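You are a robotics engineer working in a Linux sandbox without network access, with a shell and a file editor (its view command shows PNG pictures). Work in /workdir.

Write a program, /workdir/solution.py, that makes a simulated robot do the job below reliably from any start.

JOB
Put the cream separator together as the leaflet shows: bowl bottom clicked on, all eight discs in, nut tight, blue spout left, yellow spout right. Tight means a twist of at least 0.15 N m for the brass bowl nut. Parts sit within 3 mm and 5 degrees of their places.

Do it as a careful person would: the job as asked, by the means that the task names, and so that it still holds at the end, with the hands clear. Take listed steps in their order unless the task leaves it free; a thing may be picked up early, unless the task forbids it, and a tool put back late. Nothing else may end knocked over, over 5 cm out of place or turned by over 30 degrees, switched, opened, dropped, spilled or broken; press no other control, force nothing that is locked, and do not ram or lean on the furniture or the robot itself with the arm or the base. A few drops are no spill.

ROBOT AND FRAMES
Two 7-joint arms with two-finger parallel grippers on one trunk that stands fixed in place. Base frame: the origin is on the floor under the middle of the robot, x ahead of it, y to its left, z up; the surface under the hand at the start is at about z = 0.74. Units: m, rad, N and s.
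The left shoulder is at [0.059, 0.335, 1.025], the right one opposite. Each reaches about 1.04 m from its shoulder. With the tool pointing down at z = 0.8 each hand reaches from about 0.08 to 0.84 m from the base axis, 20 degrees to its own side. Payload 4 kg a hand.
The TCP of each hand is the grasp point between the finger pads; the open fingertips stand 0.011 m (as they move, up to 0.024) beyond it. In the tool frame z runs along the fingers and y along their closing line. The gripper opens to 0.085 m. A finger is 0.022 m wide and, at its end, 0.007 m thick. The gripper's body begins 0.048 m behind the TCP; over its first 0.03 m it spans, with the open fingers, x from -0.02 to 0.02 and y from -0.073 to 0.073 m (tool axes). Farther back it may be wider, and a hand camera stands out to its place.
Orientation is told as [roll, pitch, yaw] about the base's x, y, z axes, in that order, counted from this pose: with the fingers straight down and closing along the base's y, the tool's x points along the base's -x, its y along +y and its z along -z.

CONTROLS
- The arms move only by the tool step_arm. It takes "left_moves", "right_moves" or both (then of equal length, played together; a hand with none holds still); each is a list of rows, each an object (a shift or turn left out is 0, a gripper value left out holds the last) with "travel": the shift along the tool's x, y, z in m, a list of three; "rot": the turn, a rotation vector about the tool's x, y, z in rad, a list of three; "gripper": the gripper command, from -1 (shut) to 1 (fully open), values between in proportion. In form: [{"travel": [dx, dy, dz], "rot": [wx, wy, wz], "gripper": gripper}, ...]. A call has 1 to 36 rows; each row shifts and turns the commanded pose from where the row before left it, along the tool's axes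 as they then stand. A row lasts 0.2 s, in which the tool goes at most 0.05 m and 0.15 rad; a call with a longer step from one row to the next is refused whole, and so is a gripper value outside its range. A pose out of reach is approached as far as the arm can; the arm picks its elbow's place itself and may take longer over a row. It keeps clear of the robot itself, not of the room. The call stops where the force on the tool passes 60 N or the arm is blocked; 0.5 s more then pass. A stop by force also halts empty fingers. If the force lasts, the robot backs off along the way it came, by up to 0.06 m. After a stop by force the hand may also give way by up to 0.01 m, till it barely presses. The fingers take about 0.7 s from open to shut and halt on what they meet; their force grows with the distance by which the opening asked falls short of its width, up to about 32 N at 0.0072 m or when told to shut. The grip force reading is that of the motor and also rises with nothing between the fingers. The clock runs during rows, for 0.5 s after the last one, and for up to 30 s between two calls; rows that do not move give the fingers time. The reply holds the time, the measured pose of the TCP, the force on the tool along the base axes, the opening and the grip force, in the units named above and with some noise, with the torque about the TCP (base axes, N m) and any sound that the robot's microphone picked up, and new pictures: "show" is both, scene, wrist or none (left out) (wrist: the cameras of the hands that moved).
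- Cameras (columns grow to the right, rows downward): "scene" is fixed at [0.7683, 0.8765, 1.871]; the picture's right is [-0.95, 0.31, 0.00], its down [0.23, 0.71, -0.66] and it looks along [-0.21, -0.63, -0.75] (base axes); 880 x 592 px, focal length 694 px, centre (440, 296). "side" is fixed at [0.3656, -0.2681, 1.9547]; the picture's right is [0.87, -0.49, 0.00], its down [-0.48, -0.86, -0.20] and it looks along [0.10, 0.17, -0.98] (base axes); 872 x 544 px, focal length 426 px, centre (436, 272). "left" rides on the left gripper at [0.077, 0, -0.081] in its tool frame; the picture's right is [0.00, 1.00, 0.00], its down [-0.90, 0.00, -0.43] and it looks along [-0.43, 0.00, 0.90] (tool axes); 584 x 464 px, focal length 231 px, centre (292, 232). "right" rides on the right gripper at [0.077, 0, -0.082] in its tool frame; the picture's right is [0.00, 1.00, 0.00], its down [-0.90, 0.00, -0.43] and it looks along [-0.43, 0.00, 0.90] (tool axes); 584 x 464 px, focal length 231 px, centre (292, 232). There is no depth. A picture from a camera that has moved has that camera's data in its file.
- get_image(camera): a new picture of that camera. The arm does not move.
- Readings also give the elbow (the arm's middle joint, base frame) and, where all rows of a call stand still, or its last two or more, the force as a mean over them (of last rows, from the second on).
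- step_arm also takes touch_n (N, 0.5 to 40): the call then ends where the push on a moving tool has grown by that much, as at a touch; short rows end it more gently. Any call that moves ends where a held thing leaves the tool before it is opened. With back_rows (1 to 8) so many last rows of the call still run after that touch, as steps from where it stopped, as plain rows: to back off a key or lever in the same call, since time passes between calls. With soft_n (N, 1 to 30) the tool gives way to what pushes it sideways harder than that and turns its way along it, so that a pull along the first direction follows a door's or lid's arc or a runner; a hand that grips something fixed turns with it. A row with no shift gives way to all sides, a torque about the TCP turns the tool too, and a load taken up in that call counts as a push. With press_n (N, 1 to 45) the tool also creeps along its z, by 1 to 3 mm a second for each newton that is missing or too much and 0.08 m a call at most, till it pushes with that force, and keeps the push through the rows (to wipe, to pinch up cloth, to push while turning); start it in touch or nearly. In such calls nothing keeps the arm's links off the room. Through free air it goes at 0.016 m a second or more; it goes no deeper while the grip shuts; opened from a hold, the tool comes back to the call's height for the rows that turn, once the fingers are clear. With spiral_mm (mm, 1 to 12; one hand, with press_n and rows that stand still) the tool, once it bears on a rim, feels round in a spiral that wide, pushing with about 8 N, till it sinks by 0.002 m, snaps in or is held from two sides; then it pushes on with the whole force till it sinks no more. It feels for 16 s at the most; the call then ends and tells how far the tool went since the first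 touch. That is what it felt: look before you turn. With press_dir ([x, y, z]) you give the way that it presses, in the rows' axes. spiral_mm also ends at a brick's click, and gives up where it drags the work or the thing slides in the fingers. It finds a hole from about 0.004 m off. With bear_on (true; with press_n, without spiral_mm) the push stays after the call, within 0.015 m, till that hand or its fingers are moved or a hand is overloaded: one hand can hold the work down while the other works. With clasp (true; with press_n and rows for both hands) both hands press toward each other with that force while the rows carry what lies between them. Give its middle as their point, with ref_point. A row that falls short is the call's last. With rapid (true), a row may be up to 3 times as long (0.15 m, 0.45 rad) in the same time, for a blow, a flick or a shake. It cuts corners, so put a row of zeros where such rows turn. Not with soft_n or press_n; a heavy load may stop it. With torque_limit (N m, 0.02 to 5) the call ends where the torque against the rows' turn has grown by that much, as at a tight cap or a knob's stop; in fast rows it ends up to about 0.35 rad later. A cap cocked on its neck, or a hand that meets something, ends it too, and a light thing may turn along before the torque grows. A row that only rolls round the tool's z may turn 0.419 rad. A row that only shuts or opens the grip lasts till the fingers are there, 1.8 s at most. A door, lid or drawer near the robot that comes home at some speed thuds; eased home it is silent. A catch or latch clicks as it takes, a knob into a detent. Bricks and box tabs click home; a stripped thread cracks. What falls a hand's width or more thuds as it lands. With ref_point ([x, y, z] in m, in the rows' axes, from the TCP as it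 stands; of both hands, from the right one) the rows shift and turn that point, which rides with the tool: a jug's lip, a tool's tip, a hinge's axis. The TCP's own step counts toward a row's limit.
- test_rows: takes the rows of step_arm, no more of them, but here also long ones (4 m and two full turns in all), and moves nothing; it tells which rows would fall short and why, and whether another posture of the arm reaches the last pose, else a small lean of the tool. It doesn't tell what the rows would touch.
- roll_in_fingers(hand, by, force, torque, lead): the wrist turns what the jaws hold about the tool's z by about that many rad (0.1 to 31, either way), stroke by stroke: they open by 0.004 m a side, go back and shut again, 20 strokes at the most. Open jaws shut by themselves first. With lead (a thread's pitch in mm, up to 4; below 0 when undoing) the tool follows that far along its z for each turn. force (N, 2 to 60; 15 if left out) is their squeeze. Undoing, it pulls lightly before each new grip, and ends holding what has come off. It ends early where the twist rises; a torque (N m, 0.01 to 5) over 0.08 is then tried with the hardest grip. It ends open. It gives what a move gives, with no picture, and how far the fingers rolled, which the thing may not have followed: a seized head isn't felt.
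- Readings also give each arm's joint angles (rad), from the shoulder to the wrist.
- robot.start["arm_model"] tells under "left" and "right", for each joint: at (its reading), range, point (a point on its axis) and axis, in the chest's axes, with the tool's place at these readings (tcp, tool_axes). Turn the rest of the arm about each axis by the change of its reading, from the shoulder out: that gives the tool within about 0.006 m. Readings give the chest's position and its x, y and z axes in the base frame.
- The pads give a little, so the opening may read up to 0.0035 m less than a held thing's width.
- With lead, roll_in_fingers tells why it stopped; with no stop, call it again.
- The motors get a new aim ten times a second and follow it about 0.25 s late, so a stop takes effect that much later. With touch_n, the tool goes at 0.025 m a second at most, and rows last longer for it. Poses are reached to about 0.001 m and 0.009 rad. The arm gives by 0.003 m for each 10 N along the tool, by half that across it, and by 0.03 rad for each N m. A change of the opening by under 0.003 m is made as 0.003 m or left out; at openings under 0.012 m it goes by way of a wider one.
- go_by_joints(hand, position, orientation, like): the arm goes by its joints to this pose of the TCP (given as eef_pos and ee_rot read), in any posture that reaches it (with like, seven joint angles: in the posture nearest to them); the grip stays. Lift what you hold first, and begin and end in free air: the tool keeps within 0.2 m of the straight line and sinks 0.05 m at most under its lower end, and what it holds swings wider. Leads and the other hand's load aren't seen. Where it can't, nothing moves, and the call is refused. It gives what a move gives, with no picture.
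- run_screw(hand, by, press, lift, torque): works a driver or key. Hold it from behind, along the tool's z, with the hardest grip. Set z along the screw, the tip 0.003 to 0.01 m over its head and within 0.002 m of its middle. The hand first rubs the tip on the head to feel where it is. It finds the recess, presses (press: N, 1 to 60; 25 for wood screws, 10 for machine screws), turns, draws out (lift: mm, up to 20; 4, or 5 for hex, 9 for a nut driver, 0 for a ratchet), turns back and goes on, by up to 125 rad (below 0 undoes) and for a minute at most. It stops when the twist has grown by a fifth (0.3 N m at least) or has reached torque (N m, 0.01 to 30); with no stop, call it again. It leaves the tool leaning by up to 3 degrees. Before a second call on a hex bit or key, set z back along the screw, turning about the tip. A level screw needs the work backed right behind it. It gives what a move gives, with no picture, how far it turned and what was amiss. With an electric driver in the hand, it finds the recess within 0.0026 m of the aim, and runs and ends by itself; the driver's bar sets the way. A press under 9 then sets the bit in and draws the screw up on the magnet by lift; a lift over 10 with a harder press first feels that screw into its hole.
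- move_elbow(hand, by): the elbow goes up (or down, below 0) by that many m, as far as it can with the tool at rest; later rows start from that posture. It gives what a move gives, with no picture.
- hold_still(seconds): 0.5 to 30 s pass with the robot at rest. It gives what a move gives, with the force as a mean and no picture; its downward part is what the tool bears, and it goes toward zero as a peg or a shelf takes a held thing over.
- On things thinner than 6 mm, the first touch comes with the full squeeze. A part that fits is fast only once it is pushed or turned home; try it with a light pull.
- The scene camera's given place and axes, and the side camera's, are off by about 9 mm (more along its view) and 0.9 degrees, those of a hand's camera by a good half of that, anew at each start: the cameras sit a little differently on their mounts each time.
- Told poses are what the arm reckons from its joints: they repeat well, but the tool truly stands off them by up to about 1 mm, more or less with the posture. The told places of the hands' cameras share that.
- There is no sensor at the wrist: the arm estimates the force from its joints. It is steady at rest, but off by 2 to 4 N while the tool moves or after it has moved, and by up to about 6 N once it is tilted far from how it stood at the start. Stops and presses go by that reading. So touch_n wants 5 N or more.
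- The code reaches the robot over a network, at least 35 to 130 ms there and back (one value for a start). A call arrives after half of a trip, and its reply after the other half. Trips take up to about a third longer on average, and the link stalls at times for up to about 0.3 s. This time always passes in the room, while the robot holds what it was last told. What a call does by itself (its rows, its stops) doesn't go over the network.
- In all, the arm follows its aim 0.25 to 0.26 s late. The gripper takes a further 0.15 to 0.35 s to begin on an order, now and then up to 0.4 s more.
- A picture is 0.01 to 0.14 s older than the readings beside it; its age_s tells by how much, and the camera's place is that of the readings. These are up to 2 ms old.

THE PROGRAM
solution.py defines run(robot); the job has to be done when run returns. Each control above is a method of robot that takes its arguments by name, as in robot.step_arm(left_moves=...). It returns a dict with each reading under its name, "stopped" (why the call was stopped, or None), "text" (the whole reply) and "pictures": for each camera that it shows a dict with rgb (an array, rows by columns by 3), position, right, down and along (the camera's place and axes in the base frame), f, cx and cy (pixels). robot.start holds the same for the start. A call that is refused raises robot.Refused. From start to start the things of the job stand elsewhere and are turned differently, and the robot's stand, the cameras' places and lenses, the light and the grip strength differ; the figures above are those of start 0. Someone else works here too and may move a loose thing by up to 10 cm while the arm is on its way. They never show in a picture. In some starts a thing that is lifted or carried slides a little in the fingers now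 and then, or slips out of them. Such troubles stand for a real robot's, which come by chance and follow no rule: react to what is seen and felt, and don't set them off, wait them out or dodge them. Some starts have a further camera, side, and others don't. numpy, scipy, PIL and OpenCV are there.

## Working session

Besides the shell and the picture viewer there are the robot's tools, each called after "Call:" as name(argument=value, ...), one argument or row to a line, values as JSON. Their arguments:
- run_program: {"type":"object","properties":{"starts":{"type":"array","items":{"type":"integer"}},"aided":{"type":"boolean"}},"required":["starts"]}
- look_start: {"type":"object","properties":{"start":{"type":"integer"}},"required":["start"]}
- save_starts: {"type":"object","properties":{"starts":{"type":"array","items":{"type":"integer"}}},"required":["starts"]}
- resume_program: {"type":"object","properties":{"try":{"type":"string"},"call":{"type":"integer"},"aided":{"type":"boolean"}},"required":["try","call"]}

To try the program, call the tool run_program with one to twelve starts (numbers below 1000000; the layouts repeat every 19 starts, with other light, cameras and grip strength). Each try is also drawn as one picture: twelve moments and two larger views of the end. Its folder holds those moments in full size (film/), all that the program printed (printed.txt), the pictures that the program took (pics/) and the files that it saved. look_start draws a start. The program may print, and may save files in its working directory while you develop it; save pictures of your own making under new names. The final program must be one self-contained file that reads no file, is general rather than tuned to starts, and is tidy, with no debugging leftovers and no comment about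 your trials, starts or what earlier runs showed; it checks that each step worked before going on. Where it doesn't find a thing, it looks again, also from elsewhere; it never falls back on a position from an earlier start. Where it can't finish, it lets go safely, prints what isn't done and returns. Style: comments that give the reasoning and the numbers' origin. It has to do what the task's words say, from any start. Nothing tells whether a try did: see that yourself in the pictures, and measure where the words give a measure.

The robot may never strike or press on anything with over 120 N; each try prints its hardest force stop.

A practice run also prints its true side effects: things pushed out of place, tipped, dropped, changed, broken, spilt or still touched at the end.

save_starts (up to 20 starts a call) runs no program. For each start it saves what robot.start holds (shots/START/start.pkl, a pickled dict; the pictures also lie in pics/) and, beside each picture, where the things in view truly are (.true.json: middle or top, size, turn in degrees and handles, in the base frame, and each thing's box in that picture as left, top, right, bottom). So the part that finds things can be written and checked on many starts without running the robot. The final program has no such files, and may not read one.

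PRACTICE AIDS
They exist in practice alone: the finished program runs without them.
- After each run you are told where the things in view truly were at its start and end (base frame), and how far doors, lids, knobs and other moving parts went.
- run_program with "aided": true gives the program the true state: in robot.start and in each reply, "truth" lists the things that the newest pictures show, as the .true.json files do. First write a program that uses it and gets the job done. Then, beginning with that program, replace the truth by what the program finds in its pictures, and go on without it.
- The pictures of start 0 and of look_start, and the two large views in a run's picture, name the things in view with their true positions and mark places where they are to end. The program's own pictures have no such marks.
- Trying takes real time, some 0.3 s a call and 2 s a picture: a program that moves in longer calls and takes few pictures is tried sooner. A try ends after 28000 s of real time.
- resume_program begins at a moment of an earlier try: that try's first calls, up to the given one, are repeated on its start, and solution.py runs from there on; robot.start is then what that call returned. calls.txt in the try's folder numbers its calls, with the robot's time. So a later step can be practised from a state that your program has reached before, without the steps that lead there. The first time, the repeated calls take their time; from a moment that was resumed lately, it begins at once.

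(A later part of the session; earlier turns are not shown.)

View /tmp/o.png

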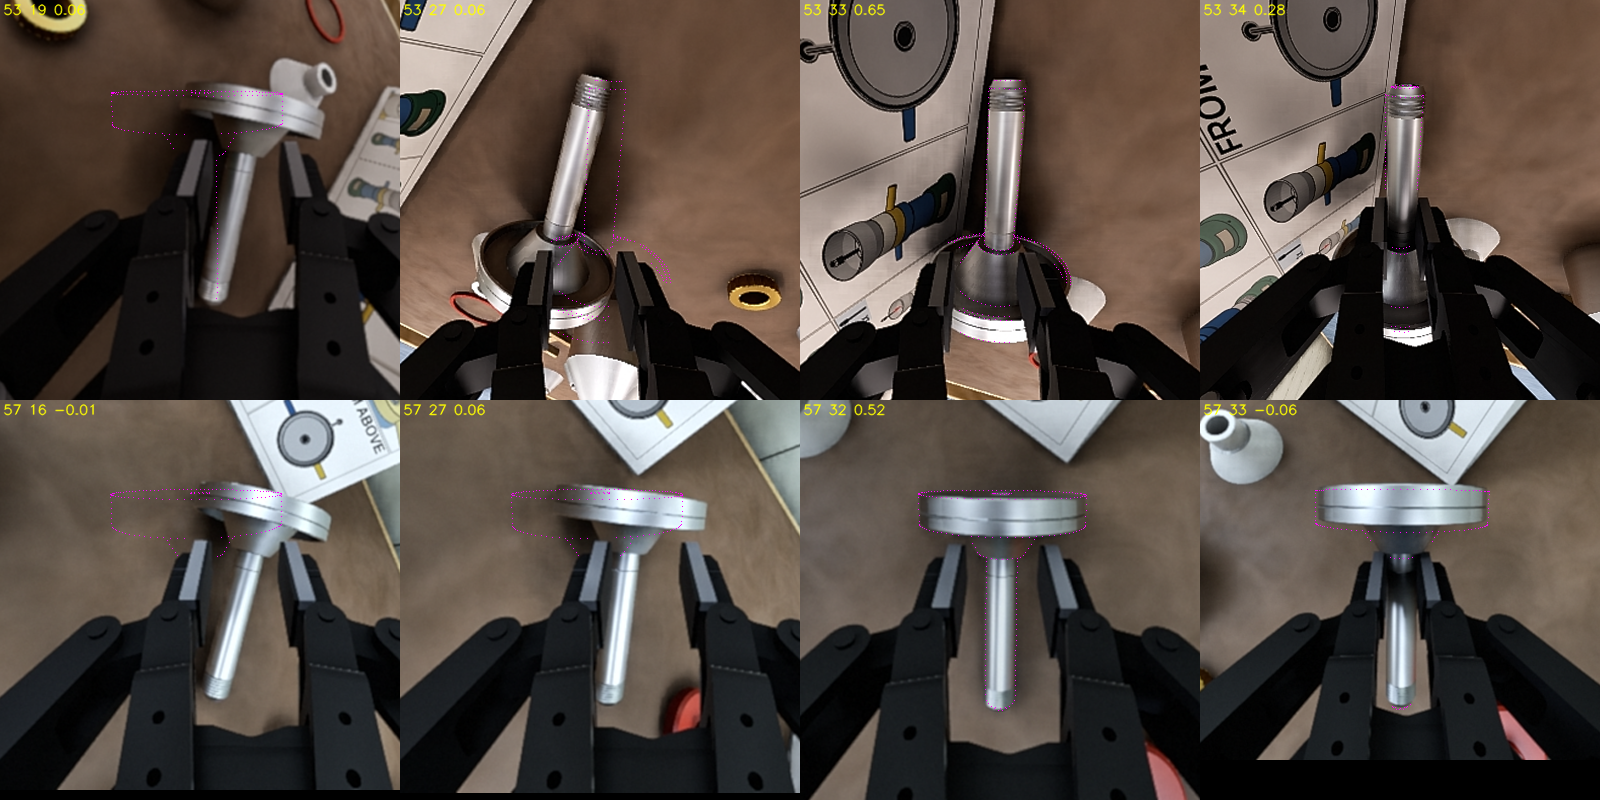

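```bash
cd /workdir; wc -l src/*.py; cat src/1_*.py src/2_*.py
```

```text
  125 src/1_geometry.py
  262 src/2_shapes.py
  213 src/3_vision.py
  179 src/4_search.py
  210 src/5_arms.py
  326 src/6_plans.py
  548 src/7_job.py
 1863 total
"""Put the cream separator together in the order of its leaflet.

The hand cameras find each part by laying the outlines of its measured shape over the pictures.
A small planner picks the hand and the grip, by way of a stop on the table where no one grip
serves both ends. Every part is looked at before it is gripped, in the fingers, and in its seat.

Lengths are in m unless a table says mm. A pose is a 4 x 4 matrix; a part's frame has its origin
in the middle of its foot and z along its axis.
"""
from copy import copy
from dataclasses import dataclass, replace
from functools import cached_property, lru_cache
from itertools import islice, product

import cv2
import numpy as np
from scipy.ndimage import maximum_filter
from scipy.spatial.transform import Rotation

TABLE = 0.74  # height of the table's top, from the job's description
MM = 0.001
DEG = np.pi / 180
UP = np.array([0.0, 0.0, 1.0])


class Trouble(Exception):
    """A step did not go as expected; the text says what was seen or felt."""


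# ---------------------------------------------------------------------------------------------
# Poses
# ---------------------------------------------------------------------------------------------

def norm(v):
    return np.linalg.norm(v, axis=-1)


def unit(v):
    return v / np.maximum(norm(v)[..., None], 1e-12)


def wrap(angle):
    return (angle + np.pi) % (2 * np.pi) - np.pi


def frame(axes=np.eye(3), origin=(0, 0, 0)):
    pose = np.zeros(np.broadcast_shapes(np.shape(axes)[:-2], np.shape(origin)[:-1]) + (4, 4))
    pose[..., :3, :3], pose[..., :3, 3], pose[..., 3, 3] = axes, origin, 1
    return pose


def shift(x=0.0, y=0.0, z=0.0):
    return frame(origin=np.stack(np.broadcast_arrays(x, y, z), -1))


def turn(rotation_vector):
    shape = np.shape(rotation_vector)[:-1]
    axes = Rotation.from_rotvec(np.reshape(rotation_vector, (-1, 3))).as_matrix()
    return frame(axes.reshape(shape + (3, 3)))


def spin(angle):
    return turn(np.multiply.outer(angle, UP))


def pitch(angle):
    return turn(np.multiply.outer(angle, [0.0, 1.0, 0.0]))


def inverse(pose):
    return np.linalg.inv(pose)


def place(pose):
    return pose[..., :3, 3]


def axis(pose):
    return pose[..., :3, 2]


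def moved(pose, points):
    """The points (n by 3) of a frame as seen from outside it, for one pose or an array of them."""
    return points @ np.swapaxes(pose[..., :3, :3], -1, -2) + pose[..., None, :3, 3]


def rotation_vector(pose):
    return Rotation.from_matrix(pose[:3, :3]).as_rotvec()


def swing(a, b):
    """The rotation vector of the shortest turn from direction a to direction b."""
    normal = np.cross(a, b)
    return unit(normal) * np.arctan2(norm(normal), a @ b)


def tilt(pose):
    return np.arccos(np.clip(pose[..., 2, 2], -1, 1))


def heading(pose):
    return np.arctan2(pose[1, 0], pose[0, 0])


def motion(step):
    """The pose for a shift (three numbers) and a rotation vector (three more)."""
    return frame(origin=step[..., :3]) @ turn(step[..., 3:])


def lattice(*ranges):
    """All combinations of the values, one to a row."""
    return np.stack(np.meshgrid(*ranges, indexing="ij"), -1).reshape(-1, len(ranges))


def batches(rows):
    """The rows, a few hundred at a time, which keeps the arrays of a search small."""
    return np.array_split(rows, 1 + len(rows) // 300)


def spread(reach, step):
    """Values a step apart from -reach to reach, 0 among them."""
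    count = int(round(reach / step))
    return np.arange(-count, count + 1) * step


# ---------------------------------------------------------------------------------------------
# Shapes
# ---------------------------------------------------------------------------------------------

class Turned:
    """A solid of revolution, given by the corners (radius, height; mm) of its section."""

    CELL, BORDER = 0.5 * MM, 80 * MM  # of the table of distances

    def __init__(self, corners, pose=np.eye(4)):
        self.pose = pose
        self.corners = np.array(corners) * MM
        self.sides = np.roll(self.corners, -1, 0) - self.corners
        bends = (unit(self.sides) * unit(np.roll(self.sides, 1, 0))).sum(1)
        self.rims = self.corners[(self.corners[:, 0] > 0) & (bends < np.cos(25 * DEG))]
        size = np.round((self.corners.max(0) + [self.BORDER, 2 * self.BORDER]) / self.CELL).astype(int)
        outside = np.ones(size[::-1], np.uint8)
        outline = np.round((self.corners + [0, self.BORDER]) / self.CELL).astype(np.int32)
        cv2.fillPoly(outside, [outline], 0)
        self.distances = cv2.distanceTransform(outside, cv2.DIST_L2, 5) * self.CELL

    def distance(self, points):
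        """How far the points are from the solid: 0 inside, and counted only up to BORDER."""
        rows = (points[..., 2] + self.BORDER) / self.CELL + 0.5
        columns = np.hypot(points[..., 0], points[..., 1]) / self.CELL + 0.5
        return self.distances[np.clip(rows, 0, self.distances.shape[0] - 1).astype(int),
                              np.clip(columns, 0, self.distances.shape[1] - 1).astype(int)]

    def skin(self, gap):
        """Points all over the surface, about a gap apart."""
        rings = [self.ring(*(corner + share * side), gap)[0]
                 for corner, side in zip(self.corners, self.sides) if corner[0] or side[0]
                 for share in np.arange(0, 1, 1 / np.ceil(norm(side) / gap))]
        return np.concatenate(rings)

    @staticmethod
    def ring(radius, height, gap):
        angles = np.linspace(0, 2 * np.pi, int(2 * np.pi * radius / gap) + 3, endpoint=False)
        cos, sin, zero = np.cos(angles), np.sin(angles), np.zeros_like(angles)
        return np.c_[radius * cos, radius * sin, zero + height], np.c_[-sin, cos, zero]

    def lines(self, eye, gap):
        """Points and directions of the lines that an eye may see: the rims and the outlines."""
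        found = [self.ring(radius, height, gap) for radius, height in self.rims]
        for (radius, height), (dr, dz) in zip(self.corners, self.sides):
            if abs(dz) < 4 * MM or not (radius or dr):
                continue
            # The outline of a cone runs where its normal is square to the line of sight.
            cosine = (radius + dr / dz * (eye[2] - height)) / max(np.hypot(*eye[:2]), 1e-6)
            if abs(cosine) >= 1:
                continue
            count = int(np.hypot(dr, dz) / gap) + 1
            shares = (np.arange(count)[:, None] + 0.5) / count
            for angle in np.arctan2(eye[1], eye[0]) + np.arccos(cosine) * np.array([-1, 1]):
                outward = np.array([np.cos(angle), np.sin(angle), 0])
                along = dr * outward + dz * UP
                found.append((radius * outward + height * UP + shares * along,
                              np.tile(unit(along), (count, 1))))
        return [np.concatenate(each) for each in zip(*found)]

    def hides(self, points, eye):
        """Whether the solid lies between each point and the eye: a ray cuts each cone twice."""
        rays = unit(eye - points)
        (r0, z0), (dr, dz) = self.corners.T, self.sides.T
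        start, ray = points[:, None], rays[:, None]
        offset, slope = dz * r0 + dr * (start[..., 2] - z0), dr * ray[..., 2]
        a = dz ** 2 * (ray[..., :2] ** 2).sum(-1) - slope ** 2
        b = dz ** 2 * (ray[..., :2] * start[..., :2]).sum(-1) - slope * offset
        c = dz ** 2 * (start[..., :2] ** 2).sum(-1) - offset ** 2
        root = np.sqrt(np.maximum(b * b - a * c, 0))
        hidden = np.zeros(len(points), bool)
        for far in (-b + root, -b - root):
            far = far / np.where(a == 0, 1e-30, a)
            cut = start + far[..., None] * ray
            r, z = np.hypot(cut[..., 0], cut[..., 1]) - r0, cut[..., 2] - z0
            share = (r * dr + z * dz) / (dr ** 2 + dz ** 2)
            on_side = (abs(share - 0.5) < 0.5) & (np.hypot(r - share * dr, z - share * dz) < 1e-5)
            hidden |= (on_side & (far > 0.3 * MM) & (far < norm(eye - points)[:, None])).any(1)
        return hidden


class Block:
    """A box of a size (mm) round the origin of its pose."""

    def __init__(self, size, pose):
        self.pose = pose
        self.half = np.array(size) * MM / 2

    def distance(self, points):
        return norm(np.maximum(abs(points) - self.half, 0))

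    def skin(self, gap):
        shares = lattice(*[np.linspace(-1, 1, int(2 * half / gap) + 2) for half in self.half])
        return shares[abs(shares).max(1) == 1] * self.half

    def lines(self, eye, gap):
        shares = lattice(*[np.linspace(-1, 1, int(2 * half / gap) + 2) for half in self.half])
        shares = shares[(abs(shares) == 1).sum(1) == 2]
        return shares * self.half, 1.0 * (abs(shares) < 1)

    def hides(self, points, eye):
        rays = eye - points + 1e-12
        ends = (np.array([-1, 1])[:, None, None] * (self.half - 0.1 * MM) - points) / rays
        return np.maximum(ends.min(0).max(1), 0) < np.minimum(ends.max(0).min(1), 1)


@dataclass(eq=False)
class Kind:
    """A sort of thing on the table."""

    name: str
    paint: str
    solids: list
    span: float = 0  # degrees of turn about its own axis that have to be told apart
    two_way: bool = False  # whether it is the same upside down

    def __post_init__(self):
        self.skin = np.concatenate([moved(s.pose, s.skin(7 * MM)) for s in self.solids])
        self.height = self.skin[:, 2].max()
        self.radius = norm(self.skin[:, :2]).max()
        self.middle = UP * self.height / 2
        self.bound = norm(self.skin - self.middle).max()

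    def rests(self):
        """The poses in which it may lie over the table's origin: upright, then on the long sides
        of its section's hull."""
        poses = [shift(z=TABLE)]
        if isinstance(self.solids[-1], Turned):
            half = self.solids[-1].corners
            hull = cv2.convexHull(np.vstack([half, half * [-1, 1]]).astype(np.float32))[:, 0]
            for corner, side in zip(hull, np.roll(hull, -1, 0) - hull):
                angle = np.arctan2(side[1], side[0]) % (2 * np.pi)
                pose = pitch(angle) @ shift(-corner[0], 0, -corner[1])
                if 0 < angle < (179 if self.two_way else 181) * DEG and norm(side) > 0.5 * self.bound \
                        and moved(pose, self.skin)[:, 2].min() > -MM:
                    poses.append(shift(z=TABLE) @ pose)
        return [shift(*-moved(pose, self.middle[None])[0, :2]) @ pose for pose in poses]


def pipe(start, end):
    """The pipe of a spout, between two points (radius, height; mm) on the part's x side."""
    run = np.subtract(end, start)
    pose = shift(start[0] * MM, 0, start[1] * MM) @ pitch(np.arctan2(*run))
    return Turned([(0, 0), (8.3, 0), (8.3, norm(run)), (0, norm(run))], pose)


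# The sections were measured in close pictures of the parts, to about half a millimetre.
BASE = Kind("base", "green", [Turned([
    (0, 0), (70, 0), (70, 7), (62, 7), (58, 56), (54, 60), (45, 60), (45, 63), (43, 66.5), (4, 66.5),
    (4, 96), (0, 96)])])
BOTTOM = Kind("bowl bottom", "steel", [Turned([
    (4.7, 0), (40, 0), (40, 14), (38, 14), (38, 8), (25, 8), (11.5, 30), (7.8, 30), (7.8, 107),
    (5.5, 110), (4.7, 110)])])
RING = Kind("rubber ring", "red", [Turned([(32, 0), (37, 0), (37, 5), (32, 5)])], two_way=True)
DISC = Kind("disc", "steel", [Turned([
    (29, 0), (31, 0), (16, 22), (12.8, 22), (12.8, 26), (8.5, 26), (8.5, 21), (15, 21)])])
TOP_DISC = Kind("top disc", "white", [Turned([
    (29, 0), (31, 0), (16, 22), (13, 22), (13, 36), (8.5, 36), (8.5, 21), (15, 21)])])
HOOD = Kind("hood", "steel", [Turned([
    (35, 0), (37, 0), (37, 50), (17, 79), (17, 88), (8.5, 88), (8.5, 82), (15, 79), (35, 50)])])
NUT = Kind("nut", "yellow", [Turned([
    (8.7, 0), (14.1, 0), (14.8, 0.7), (14.8, 9), (14.1, 9.7), (8.7, 9.7), (8.3, 9.3), (8.3, 0.4)])],
    two_way=True)
BLUE = Kind("blue spout", "blue", [pipe((57, 82.5), (111.5, 72)), Turned([
    (46, 0), (49, 0), (49, 68), (58, 68), (58, 92), (55, 92), (55, 71), (30, 71), (30, 89), (27, 89),
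    (27, 68), (46, 68)])], span=360)
YELLOW = Kind("yellow spout", "yellow", [pipe((57, 22), (111.5, 12.5)), Turned([
    (52, 0), (54.5, 0), (54.5, 6), (58, 6), (58, 32), (55, 32), (55, 9), (21, 19), (21, 16), (52, 6)])],
    span=360)
CHAMBER = Kind("float chamber", "white", [Turned([
    (52, 0), (54.5, 0), (54.5, 6), (58, 6), (58, 40), (55, 40), (55, 12), (28.5, 12), (28.5, 21.5),
    (26, 21.5), (26, 12), (3.5, 12), (3.5, 6), (52, 6)])])
FLOAT = Kind("float", "red", [Turned([(0, 0), (24.5, 0), (24.5, 10), (7.8, 11), (7.8, 20.5), (0, 20.5)])])
TANK = Kind("tank", "steel", [Turned([
    (52, 0), (54.5, 0), (54.5, 6), (58, 6), (68, 34), (69.5, 63.5), (71.5, 63.5), (71.5, 65.5),
    (67.5, 65.5), (66.5, 34), (56, 9), (11.5, 9), (11.5, 27), (6.5, 27), (6.5, 9), (0, 9), (0, 6),
    (52, 6)])])
PLUG = Kind("plug", "black", [Turned([
    (0, 0), (4.5, 0), (5.8, 2), (5.8, 61.5), (10.8, 61.5), (10.8, 79.5), (0, 79.5)])])
STAND = Kind("wooden stand", "wood", [Block((57, 57, 26), shift(z=13 * MM))], span=90)
REST = Kind("wooden rest", "wood", [Block((8, 60, 10), shift(x * MM, 0, 5 * MM)) for x in (-25, 25)]
            + [Block((42, 8, 4), shift(z=2 * MM))], span=180)
LEAFLET = Kind("leaflet", "white", [Block((297, 420, 2), pitch(-58 * DEG) @ shift(148.5 * MM))],
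               span=60)  # it faces the reader


@dataclass(eq=False)
class Thing:
    """One thing, and where it is believed to be."""

    kind: Kind
    pose: np.ndarray
    fitted: bool = False  # whether it sits in its place on the separator
    propped: bool = False  # whether it leans on something rather than rests on the table

    @property
    def lies(self):
        return 20 * DEG < tilt(self.pose) < 160 * DEG

    @property
    def aimed(self):
        """Whether a turn about the vertical changes how it looks."""
        return self.kind.span > 0 or self.lies

    @property
    def middle(self):
        return moved(self.pose, self.kind.middle[None])[0]

    @property
    def skin(self):
        return moved(self.pose, self.kind.skin)

    def footprint(self):
        return cv2.convexHull(self.skin[:, :2].astype(np.float32))

    def overlaps(self, other):
        """Whether the two claim the same spot of the table. Things may lie on the wooden ones."""
        if (self.kind.paint == "wood") != (other.kind.paint == "wood"):
            return False
        if norm(self.middle - other.middle) > self.kind.bound + other.kind.bound:
            return False
        prints = [thing.footprint() / MM for thing in (self, other)]
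        return cv2.intersectConvexConvex(*prints)[0] > 0.35 * min(map(cv2.contourArea, prints))

    def solids(self):
        return [(solid, self.pose @ solid.pose) for solid in self.kind.solids]

    def distance(self, points):
        return np.min([solid.distance(moved(inverse(pose), points))
                       for solid, pose in self.solids()], 0)

    def hides(self, points, eye):
        hidden = np.zeros(len(points), bool)
        rays = unit(eye - points)
        near = norm(np.cross(self.middle - points, rays)) < self.kind.bound
        for solid, pose in self.solids() if near.any() else ():
            local = moved(inverse(pose), np.vstack([points[near], eye]))
            hidden[near] |= solid.hides(local[:-1], local[-1])
        return hidden

    def lines(self, eye, gap):
        """Points and directions along the thing's edges and outlines, hidden ones among them."""
        found = []
        for solid, pose in self.solids():
            points, directions = solid.lines(moved(inverse(pose), eye[None])[0], gap)
            found.append((moved(pose, points), directions @ pose[:3, :3].T))
        return [np.concatenate(each) for each in zip(*found)]


def without(things, *some):
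    return [other for other in things if other not in some]


def as_one(things):
    """The things joined into one, in the frame of the first."""
    solids = []
    for solid, pose in (pair for thing in things for pair in thing.solids()):
        solids.append(copy(solid))
        solids[-1].pose = inverse(things[0].pose) @ pose
    return Thing(Kind("several things", "", solids), things[0].pose)
```

```bash
cd /workdir; cat src/3_*.py src/4_*.py
```

```text
# ---------------------------------------------------------------------------------------------
# Seeing
# ---------------------------------------------------------------------------------------------

TRUST = 0.25  # weight of an edge point that is a pixel off; low, as neighbours share their errors
FEW = 20  # points added to each count, which discounts the fit of what is barely in view


def finger_reach(opening):
    """How far the fingertips stand beyond the TCP. They swing on links 57 mm long."""
    return (24.3 - 57.15) * MM + np.sqrt((57.15 * MM) ** 2 - (opening / 2 - 5 * MM) ** 2)


def finger_pieces(opening):
    """The convex pieces of the gripper: half their width along x, and their section in y and z."""
    gap, tip = opening / 2 / MM, finger_reach(opening) / MM
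    pad = [(gap, tip), (gap + 7, tip), (gap + 13, tip - 38), (gap, tip - 38)]
    heel = [(gap + 2, tip - 38), (gap + 14, tip - 36), (gap + 31, tip - 47), (gap + 29, tip - 56),
            (gap + 2, tip - 48)]
    inner_link = [(gap + 2, tip - 43), (gap + 12, tip - 39), (20, -72), (7, -72)]
    outer_link = [(gap + 32, tip - 48), (gap + 20, tip - 48), (30, -72), (gap / 2 + 50, -72)]
    palm = [(0, -60), (25, -60), (38, -72), (0, -72)]
    return [(half * MM, np.array(section) * [side * MM, MM]) for side in (-1, 1) for half, section
            in ((11, pad), (14, heel), (20, inner_link), (14, outer_link), (27, palm))]


def ramp(value, none, full):
    return np.clip((value - none) / (full - none), 0, 1)


def paints(red, blue, light):
    """How well colours fit each paint, from 0 to 1.

    The arguments are the logarithms of red to green, blue to green and brightness, less the same
    of the brown table top; that takes out the camera's cast and the light. The ramps lie between
    the ranges that were measured on the things and on the top.
    """
    grey = ramp(blue - red, 0.1, 0.22) * ramp(red, -0.45, -0.3)
    return {"table": ramp(np.hypot(red, blue), 0.12, 0.07) * ramp(abs(light), 0.9, 0.6),
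            "steel": grey * ramp(light, -1.1, -0.7),
            "white": grey * ramp(light, 0.1, 0.55),
            "red": ramp(red, 0.12, 0.3) * ramp(blue, -0.5, -0.3),
            "blue": ramp(blue, 0.3, 0.45) * ramp(red, -0.25, -0.4),
            "yellow": ramp(blue, -0.1, -0.25) * ramp(red, 0.25, 0.12),
            "green": ramp(red, -0.3, -0.5) * ramp(blue, 0.3, 0.15),
            "wood": ramp(light, 0.3, 0.55) * ramp(blue, 0.12, 0.04) * ramp(red, 0.15, 0.05),
            "black": grey * ramp(light, -0.2, -0.55)}


PAINTS = {name: number for number, name in enumerate(paints(0, 0, 0))}


class View:
    """A picture of a hand's camera, made ready for finding things."""

    def __init__(self, picture, hand):
        axes = np.c_[picture["right"], picture["down"], picture["along"]]
        self.told = frame(Rotation.from_matrix(axes).as_matrix(), picture["position"])
        if hand.camera is None:
            hand.camera = inverse(hand.measured) @ self.told
        self.hand, self.tool, self.opening = hand, self.told @ inverse(hand.camera), hand.opening
        self.focal = picture["f"]
        self.centre = np.array([picture["cx"], picture["cy"]]) - 0.5  # counted in pixels' middles
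        self.size = np.array(picture["rgb"].shape[1::-1])

        image = cv2.GaussianBlur(np.float32(picture["rgb"]), (0, 0), 0.7)
        dx, dy = (cv2.Sobel(image, cv2.CV_32F, *way, scale=1 / 8) for way in ((1, 0), (0, 1)))
        # The doubled angle of each edge, as a vector whose length is near 1 where it is distinct.
        doubled = np.dstack([(dx * dx - dy * dy).sum(2), (2 * dx * dy).sum(2)]) \
            / ((dx * dx + dy * dy).sum(2, keepdims=True) + 6 ** 2)
        self.sharp, self.soft = np.float16(doubled), np.float16(cv2.GaussianBlur(doubled, (0, 0), 2))
        self.image = np.uint8(image + 0.5)
        self.mask_fingers()

    @cached_property
    def paints(self):
        """How well each pixel fits each paint, from 0 to 255."""
        logs = np.log(np.float32(np.dstack([self.image, self.image.mean(2)])) + 6)
        tones = np.dstack([logs[..., 0] - logs[..., 1], logs[..., 2] - logs[..., 1], logs[..., 3]])
        # In front of the robot, most of what is seen is the table's top.
        pixels, _ = self.project(lattice(np.arange(0.42, 0.75, 0.01), spread(0.5, 0.01), [TABLE]))
        pixels = pixels[self.read(self.free, pixels)]
        if self.hand.brown is None or len(pixels) > 300:
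            self.hand.brown = np.median(self.read(tones, pixels), 0)
        tones -= self.hand.brown
        # Its sheen changes slowly over the picture, so each pixel is set against the top near it.
        top = np.float32(self.free & (abs(tones) < (0.1, 0.1, 0.5)).all(2))[..., None]
        sums = cv2.blur(np.dstack([tones * top, top]), (121, 121))
        tones -= sums[..., :3] / (sums[..., 3:] + 0.03)
        return np.dstack([np.uint8(255 * fit) for fit in paints(*np.moveaxis(tones, 2, 0)).values()])

    def mask_fingers(self):
        """Mark as free what shows the room rather than the gripper or the picture's border."""
        covered = np.zeros(self.size[::-1], np.uint8)
        for half, section in finger_pieces(self.opening):
            corners = np.array([(x, y, z) for x in (-half, half) for y, z in section])
            pixels, _ = self.project(moved(self.tool, corners))
            cv2.fillConvexPoly(covered, cv2.convexHull(pixels.round().astype(np.int32)), 1)
        self.free = np.cumsum(cv2.dilate(covered, np.ones((7, 7))), 0) == 0  # the hand rises from below
        self.free[[0, 1, -2, -1]] = self.free[:, [0, 1, -2, -1]] = False

    @property
    def pose(self):
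        return self.told @ self.hand.mount

    @property
    def eye(self):
        return place(self.pose)

    def project(self, points):
        local = (points - self.eye) @ self.pose[:3, :3]
        depth = np.maximum(local[..., 2], 5 * MM)
        return local[..., :2] / depth[..., None] * self.focal + self.centre, depth

    def read(self, image, pixels):
        index = np.clip(pixels + 0.5, 0, self.size - 1).astype(np.int32)
        return image.reshape(-1, *image.shape[2:]).take(index[..., 1] * self.size[0] + index[..., 0], 0)

    def visible(self, points, directions, things):
        """The points of lines that the things don't hide, and the lines' normals in the picture."""
        keep = self.read(self.free, self.project(points)[0])
        for thing in things:
            keep[keep] = ~thing.hides(points[keep], self.eye)
        points, directions = points[keep], directions[keep]
        along = unit(self.project(points + 0.1 * MM * directions)[0] - self.project(points)[0])
        return points, along[:, ::-1] * [1, -1]

    def lines(self, thing, others=(), gap=4):
        """The thing's visible lines, a point every so many pixels."""
        gap = gap * norm(thing.middle - self.eye) / self.focal
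        return self.visible(*thing.lines(self.eye, gap), [thing, *others])

    def agreement(self, pixels, normals, soft=False):
        """For each point, 1 on a distinct edge that runs its way, -1 across one, 0 on none."""
        (x, y), edges = np.float32(normals.T), self.read(self.soft if soft else self.sharp, pixels)
        return edges[..., 0] * (x * x - y * y) + edges[..., 1] * (2 * x * y)

    def slide(self, points, normals, reach):
        """As edges(), but all points move as one: no line can then be taken for its neighbour."""
        slides, pixels = lattice(spread(reach, 1), spread(reach, 1)), self.project(points)[0]
        scores = np.concatenate([self.agreement(pixels + some[:, None], normals).sum(1) for some in batches(slides)])
        distinct = scores.max() > 0.35 * (len(points) + FEW)
        return normals @ slides[scores.argmax()], np.full(len(points), float(distinct))

    def edges(self, points, normals, reach):
        """How far along each normal (pixels) the nearest distinct edge lies, and its weight."""
        steps = spread(reach + 1, 0.25)
        pixels = (self.project(points)[0][:, None] + steps[:, None] * normals[:, None]).astype(np.float32)
        samples = cv2.remap(np.float32(self.image), pixels, None, cv2.INTER_CUBIC)
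        slope, steps = norm(samples[:, 4:] - samples[:, :-4]), steps[3:-3]
        before, here, after = slope[:, :-2], slope[:, 1:-1], slope[:, 2:]
        merit = (here >= before) * (here > after) * here / (here + 20) * np.exp(-(steps / reach) ** 2)
        best = np.arange(len(points)), merit.argmax(1)
        bend = np.minimum(before[best] - 2 * here[best] + after[best], -1e-6)
        offset = steps[best[1]] + np.clip(0.125 * (before[best] - after[best]) / bend, -0.25, 0.25)
        return offset, (merit[best] > 0) * here[best] ** 2 / (here[best] ** 2 + 15 ** 2)

    def band(self, points, normals):
        """As edges(), but for the middle of a red band within 9 mm."""
        pixels, depths = self.project(points)
        steps = np.outer(self.focal / depths, spread(9 * MM, 0.25 * MM))
        pixels = pixels[:, None] + steps[..., None] * normals[:, None]
        red = self.read(self.paints, pixels)[..., PAINTS["red"]] / 255
        whole = self.read(self.free, pixels).all(1) & (red.mean(1) > 0.12)
        return (red * steps).sum(1) / (red.sum(1) + 1e-6), 1.0 * whole

    def misses(self, thing, others, reach):
        """Points on the thing, their normals, how far along these they are seen, and how surely."""
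        if thing.kind is RING:  # its edges lie too close together to be told apart
            points, directions = Turned.ring(*RING.solids[0].corners.mean(0), 2 * MM)
            points, directions = moved(thing.pose, points), directions @ thing.pose[:3, :3].T
            points, normals = self.visible(points, directions, others)
            return points, normals, *self.band(points, normals)
        points, normals = self.lines(thing, others)
        if len(points) < 8:
            return points, normals, np.zeros(len(points)), np.zeros(len(points))
        return points, normals, *(self.slide if reach > 3 else self.edges)(points, normals, reach)


def adjust(things, views, freedom, others=(), reaches=(3, 2, 1.5, 1.5), about=None, hand=None):
    """Move the things till their lines lie on the edges in the views (Gauss-Newton).

    freedom says how far a thing may be off, along and about the x, y and z of the frame "about";
    without one, those of the base, at the thing's middle. reaches tell for each round how many
    pixels away an edge is sought. With a hand, the mount of its camera is found too.
    """
    spreads = np.r_[np.tile(freedom, len(things)), [4 * MM] * 3, [0.6 * DEG] * 3] + 1e-9
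    if hand is None:
        spreads[-6:] = 1e-9
    total = np.zeros(len(spreads))
    pivots = [frame(origin=thing.middle) if about is None else about for thing in things]
    for reach in reaches:
        matrix, vector = np.diag(spreads ** -2), -total / spreads ** 2
        for (number, thing), view in product(enumerate(things), views):
            points, normals, offsets, weights = view.misses(thing, without(others, thing), reach)
            weights = TRUST * weights / (1 + (offsets / (0.35 * reach)) ** 2)
            pixels, depths = view.project(points)
            axes, pivot = view.pose[:3, :3], pivots[number]
            sway = (normals * (pixels - view.centre)).sum(1)
            slopes = np.c_[normals * view.focal, -sway] / depths[:, None] @ axes.T
            rows = np.c_[slopes @ pivot[:3, :3], np.cross(points - place(pivot), slopes) @ pivot[:3, :3],
                         -slopes @ axes, -np.cross(points - view.eye, slopes) @ axes]
            index = np.r_[6 * number:6 * number + 6, -6:0]
            matrix[np.ix_(index, index)] += rows.T @ (rows * weights[:, None])
            vector[index] += rows.T @ (weights * offsets)
        step = spreads * np.linalg.solve(matrix * np.outer(spreads, spreads), vector * spreads)
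        total += step
        for thing, pivot, own in zip(things, pivots, step.reshape(-1, 6)):
            thing.pose = pivot @ motion(own) @ inverse(pivot) @ thing.pose
        if hand is not None:
            hand.mount = hand.mount @ motion(step[-6:])


# ---------------------------------------------------------------------------------------------
# Finding
# ---------------------------------------------------------------------------------------------

SURE = 0.42  # the least fit of a thing that counts as seen
PLAIN = 0.62  # and the fit from which there is no need to look further


def fits(thing, views, others, motions=np.eye(4)[None], soft=False):
    """How well the thing fits after each motion: about 0.7 where it is, under 0.4 where it is not."""
    total, count = np.zeros(len(motions)), FEW
    for view in views:
        points, normals = view.lines(thing, others, gap=max(4, thing.kind.bound / (12 * MM)))
        for some in batches(np.arange(len(motions))):
            pixels, _ = view.project(moved(motions[some], points))
            total[some] += (view.agreement(pixels, normals, soft) * view.read(view.free, pixels)).sum(1)
        count += len(points)
    return total / count


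def match(thing, views, others, motions=np.eye(4)[None], soft=False):
    """Leave the thing in the motion where it fits best, and tell how well."""
    scores = fits(thing, views, others, motions, soft)
    thing.pose = motions[scores.argmax()] @ thing.pose
    return scores.max()


def refit(thing, views, others, about, ranges, freedom):
    """Find the thing near its believed pose, and tell how well it fits.

    The ranges are shifts along and turns about the x, y and z of the frame "about". The believed
    pose and the best few of those are adjusted; the farther one ends, the better it has to fit.
    """
    motions = about @ motion(lattice(*ranges)) @ inverse(about)
    scores = fits(thing, views, others, motions, soft=True).reshape([len(each) for each in ranges])
    peaks = np.flatnonzero(scores == maximum_filter(scores, 3))
    trials = []
    for start in (np.eye(4), *motions[peaks[np.argsort(-scores.flat[peaks])[:6]]]):
        trial = replace(thing, pose=start @ thing.pose)
        adjust([trial], views, freedom, others, (3 if trials else 5, 3, 2, 1.5, 1.5), about)
        fit = match(trial, views, others)
        doubt = 0.15 * ramp(norm(trial.skin - thing.skin).max(), 0.5 * MM, 5 * MM)
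        trials.append((fit - doubt, fit, trial.pose))
    _, fit, thing.pose = max(trials, key=lambda trial: trial[0])
    return fit


def slides(thing, reach, step):
    """Motions over the table, with turns where they show."""
    x, y, arc = lattice(spread(reach, step), spread(reach, step), spread(reach * thing.aimed, step)).T
    return shift(x, y) @ shift(*thing.middle) @ spin(arc / thing.kind.bound) @ shift(*-thing.middle)


def fit_of(thing, views, others):
    """How well the thing fits where it is. A spout is first turned to where its pipe is seen,
    which is too small a share of the whole to be found with it; without the pipe it doesn't fit."""
    if thing.kind.span < 360:
        return match(thing, views, others)
    kind, trials = replace(thing.kind, solids=thing.kind.solids[:1]), []
    for pose in thing.pose @ spin(spread(30 if thing.fitted else 180, 6) * DEG):
        alone, turns = Thing(kind, pose), pose @ spin(spread(3, 1) * DEG) @ inverse(pose)
        trials.append((match(alone, views, [replace(thing, pose=pose), *others], turns), alone.pose))
    fit, pose = max(trials, key=lambda pair: pair[0])
    if fit < 0.25:
        return fit
    thing.pose = pose
    return match(thing, views, others)


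def settle(thing, views, others):
    """Fit the thing flat on the table, or propped on something where several views show that.
    Tell how well it fits."""
    spin_freedom, others = 5 * DEG * thing.aimed, without(others, thing)
    adjust([thing], views, [3 * MM, 3 * MM, 0, 0, 0, spin_freedom], others)
    if len(views) > 1:
        free, flat = replace(thing, propped=True), match(thing, views, others)
        freedom = [3 * MM, 3 * MM, 5 * MM, 8 * DEG, 8 * DEG, spin_freedom]
        if flat < PLAIN and thing.kind.paint != "wood" and thing.kind is not LEAFLET:
            ranges = [spread(12 * MM, 4 * MM)] * 2 + [np.arange(-4, 29, 4) * MM] + [spread(36 * DEG, 9 * DEG)] * 2
            refit(free, views[:3], others, frame(origin=thing.middle), ranges + [[0]], freedom)
        adjust([free], views, freedom, others, (3, 3, 2, 1.5))
        better = thing.kind is RING or match(free, views, others) > flat + 0.05
        if thing.propped or (better and (free.skin - thing.skin)[:, 2].max() > 3.5 * MM):
            thing.pose, thing.propped = free.pose, True
    return fit_of(thing, views, others)


def best_views(thing, views, count=5):
    """The views that show the most of the thing, and the largest."""
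    def worth(view):
        pixels, depths = view.project(thing.skin[::5])
        return np.mean(view.read(view.free, pixels)) ** 2 / norm(thing.middle - view.eye)

    return [view for view in sorted(views, key=worth, reverse=True)[:count] if worth(view) > 0]


class Colours:
    """The paints that the views agree on in the space over the table, cell by cell."""

    CELL = 6 * MM

    def __init__(self, views):
        # The space spans what the arms reach, up to the top of the highest part.
        xs, ys, heights = (np.arange(*span, self.CELL) for span in ((0.1, 1.15), (-0.9, 0.9), (0, 0.115)))
        self.floor, layers = lattice(xs, ys, [TABLE]).reshape(len(xs), len(ys), 3), []
        for height in heights:
            cells, total, weights = self.floor + height * UP, 0, 1e-6
            for view in views:
                pixels, _ = view.project(cells)
                weight = np.float32(view.read(view.free, pixels) / norm(cells - view.eye) ** 2)[..., None]
                total, weights = total + view.read(view.paints, pixels) * weight, weights + weight
            layers.append(np.uint8(total / weights))
        self.cells = np.moveaxis(np.array(layers), 3, 0).copy()

    def paint(self, name, layer=0):
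        return self.cells[PAINTS[name], layer] / np.float32(255)

    def table(self):
        """The corners of the table's top: the rectangle round the largest brown patch."""
        brown = cv2.morphologyEx(np.uint8(self.paint("table") > 0.6), cv2.MORPH_OPEN, np.ones((3, 3)))
        _, labels, sizes, _ = cv2.connectedComponentsWithStats(brown)
        patch = self.floor[labels == 1 + sizes[1:, cv2.CC_STAT_AREA].argmax(), :2]
        return cv2.boxPoints(cv2.minAreaRect(patch.astype(np.float32)))

    def vote(self, kind, pose):
        """For each spot, how much of the kind's paint lies on it there, with bare table round it."""
        cells = np.round((moved(pose, kind.skin) - TABLE * UP) / self.CELL).astype(int)
        cells = cells[cells[:, 2] < self.cells.shape[1]]
        size = abs(cells[:, :2]).max() + 4
        covered = np.zeros((2 * size + 1, 2 * size + 1), np.uint8)
        covered[cells[:, 0] + size, cells[:, 1] + size] = 1
        halo = np.float32(cv2.dilate(covered, np.ones((7, 7))) - cv2.dilate(covered, np.ones((3, 3))))
        sample = np.random.default_rng(0).permutation(cells)[:150]
        on = sum(np.roll(self.paint(kind.paint, max(z, 0)), (-x, -y), (0, 1)) for x, y, z in sample) / len(sample)
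        return on * (0.2 + cv2.filter2D(self.paint("table"), -1, halo / halo.sum()))

    def guesses(self, kind, rest, table):
        """The poses on the table that the colours speak for, the likeliest first."""
        span = 360 if Thing(kind, rest).lies else kind.span
        poses = spin(spread(span / 2, 10) * DEG) @ rest
        votes = np.array([self.vote(kind, pose) for pose in poses])
        best = votes.max(0)
        peaks = np.argwhere((best == maximum_filter(best, 7)) & (best > 0.08))
        peaks = sorted(map(tuple, peaks), key=lambda cell: -best[cell])
        return [shift(*self.floor[cell][:2]) @ poses[votes[:, cell[0], cell[1]].argmax()]
                for cell in peaks if inside(table, self.floor[cell]) > -20 * MM]


def inside(outline, point):
    """How far the point lies inside the outline; below 0 outside."""
    return cv2.pointPolygonTest(outline, (float(point[0]), float(point[1])), True)


def find(wanted, views, known, table, fallen=False):
    """Search the views for the wanted kinds beside the known things; strike those found off the list.

    The colours give guesses and the edges judge them. Each round takes the best ones, which
    leaves fewer false guesses for the next. Unless they may have fallen, things are taken to
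    stand upright till the last round.
    """
    colours, found = Colours(views) if wanted else None, []
    for upright, least, tries in ((not fallen, 0.55, 4), (not fallen, 0.5, 8), (False, SURE, 12)):
        scored = []
        for kind in dict.fromkeys(wanted):
            for rest in kind.rests()[:1 if upright else None]:
                guesses = (Thing(kind, pose) for pose in colours.guesses(kind, rest, table))
                guesses = (guess for guess in guesses if not any(map(guess.overlaps, known + found)))
                for guess in islice(guesses, tries + 2 * wanted.count(kind)):
                    seen, step = best_views(guess, views), max(3 * MM, kind.bound / 40)
                    for reach in (5 * step, 3 * step):
                        match(guess, seen[:3], known + found, slides(guess, reach, step), soft=True)
                    scored.append((match(guess, seen, known + found, slides(guess, step, step / 3)), guess))
        for score, guess in sorted(scored, key=lambda pair: -pair[0]):
            if score > least and guess.kind in wanted and not any(map(guess.overlaps, known + found)):
                wanted.remove(guess.kind)
                found.append(guess)
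    return found
```

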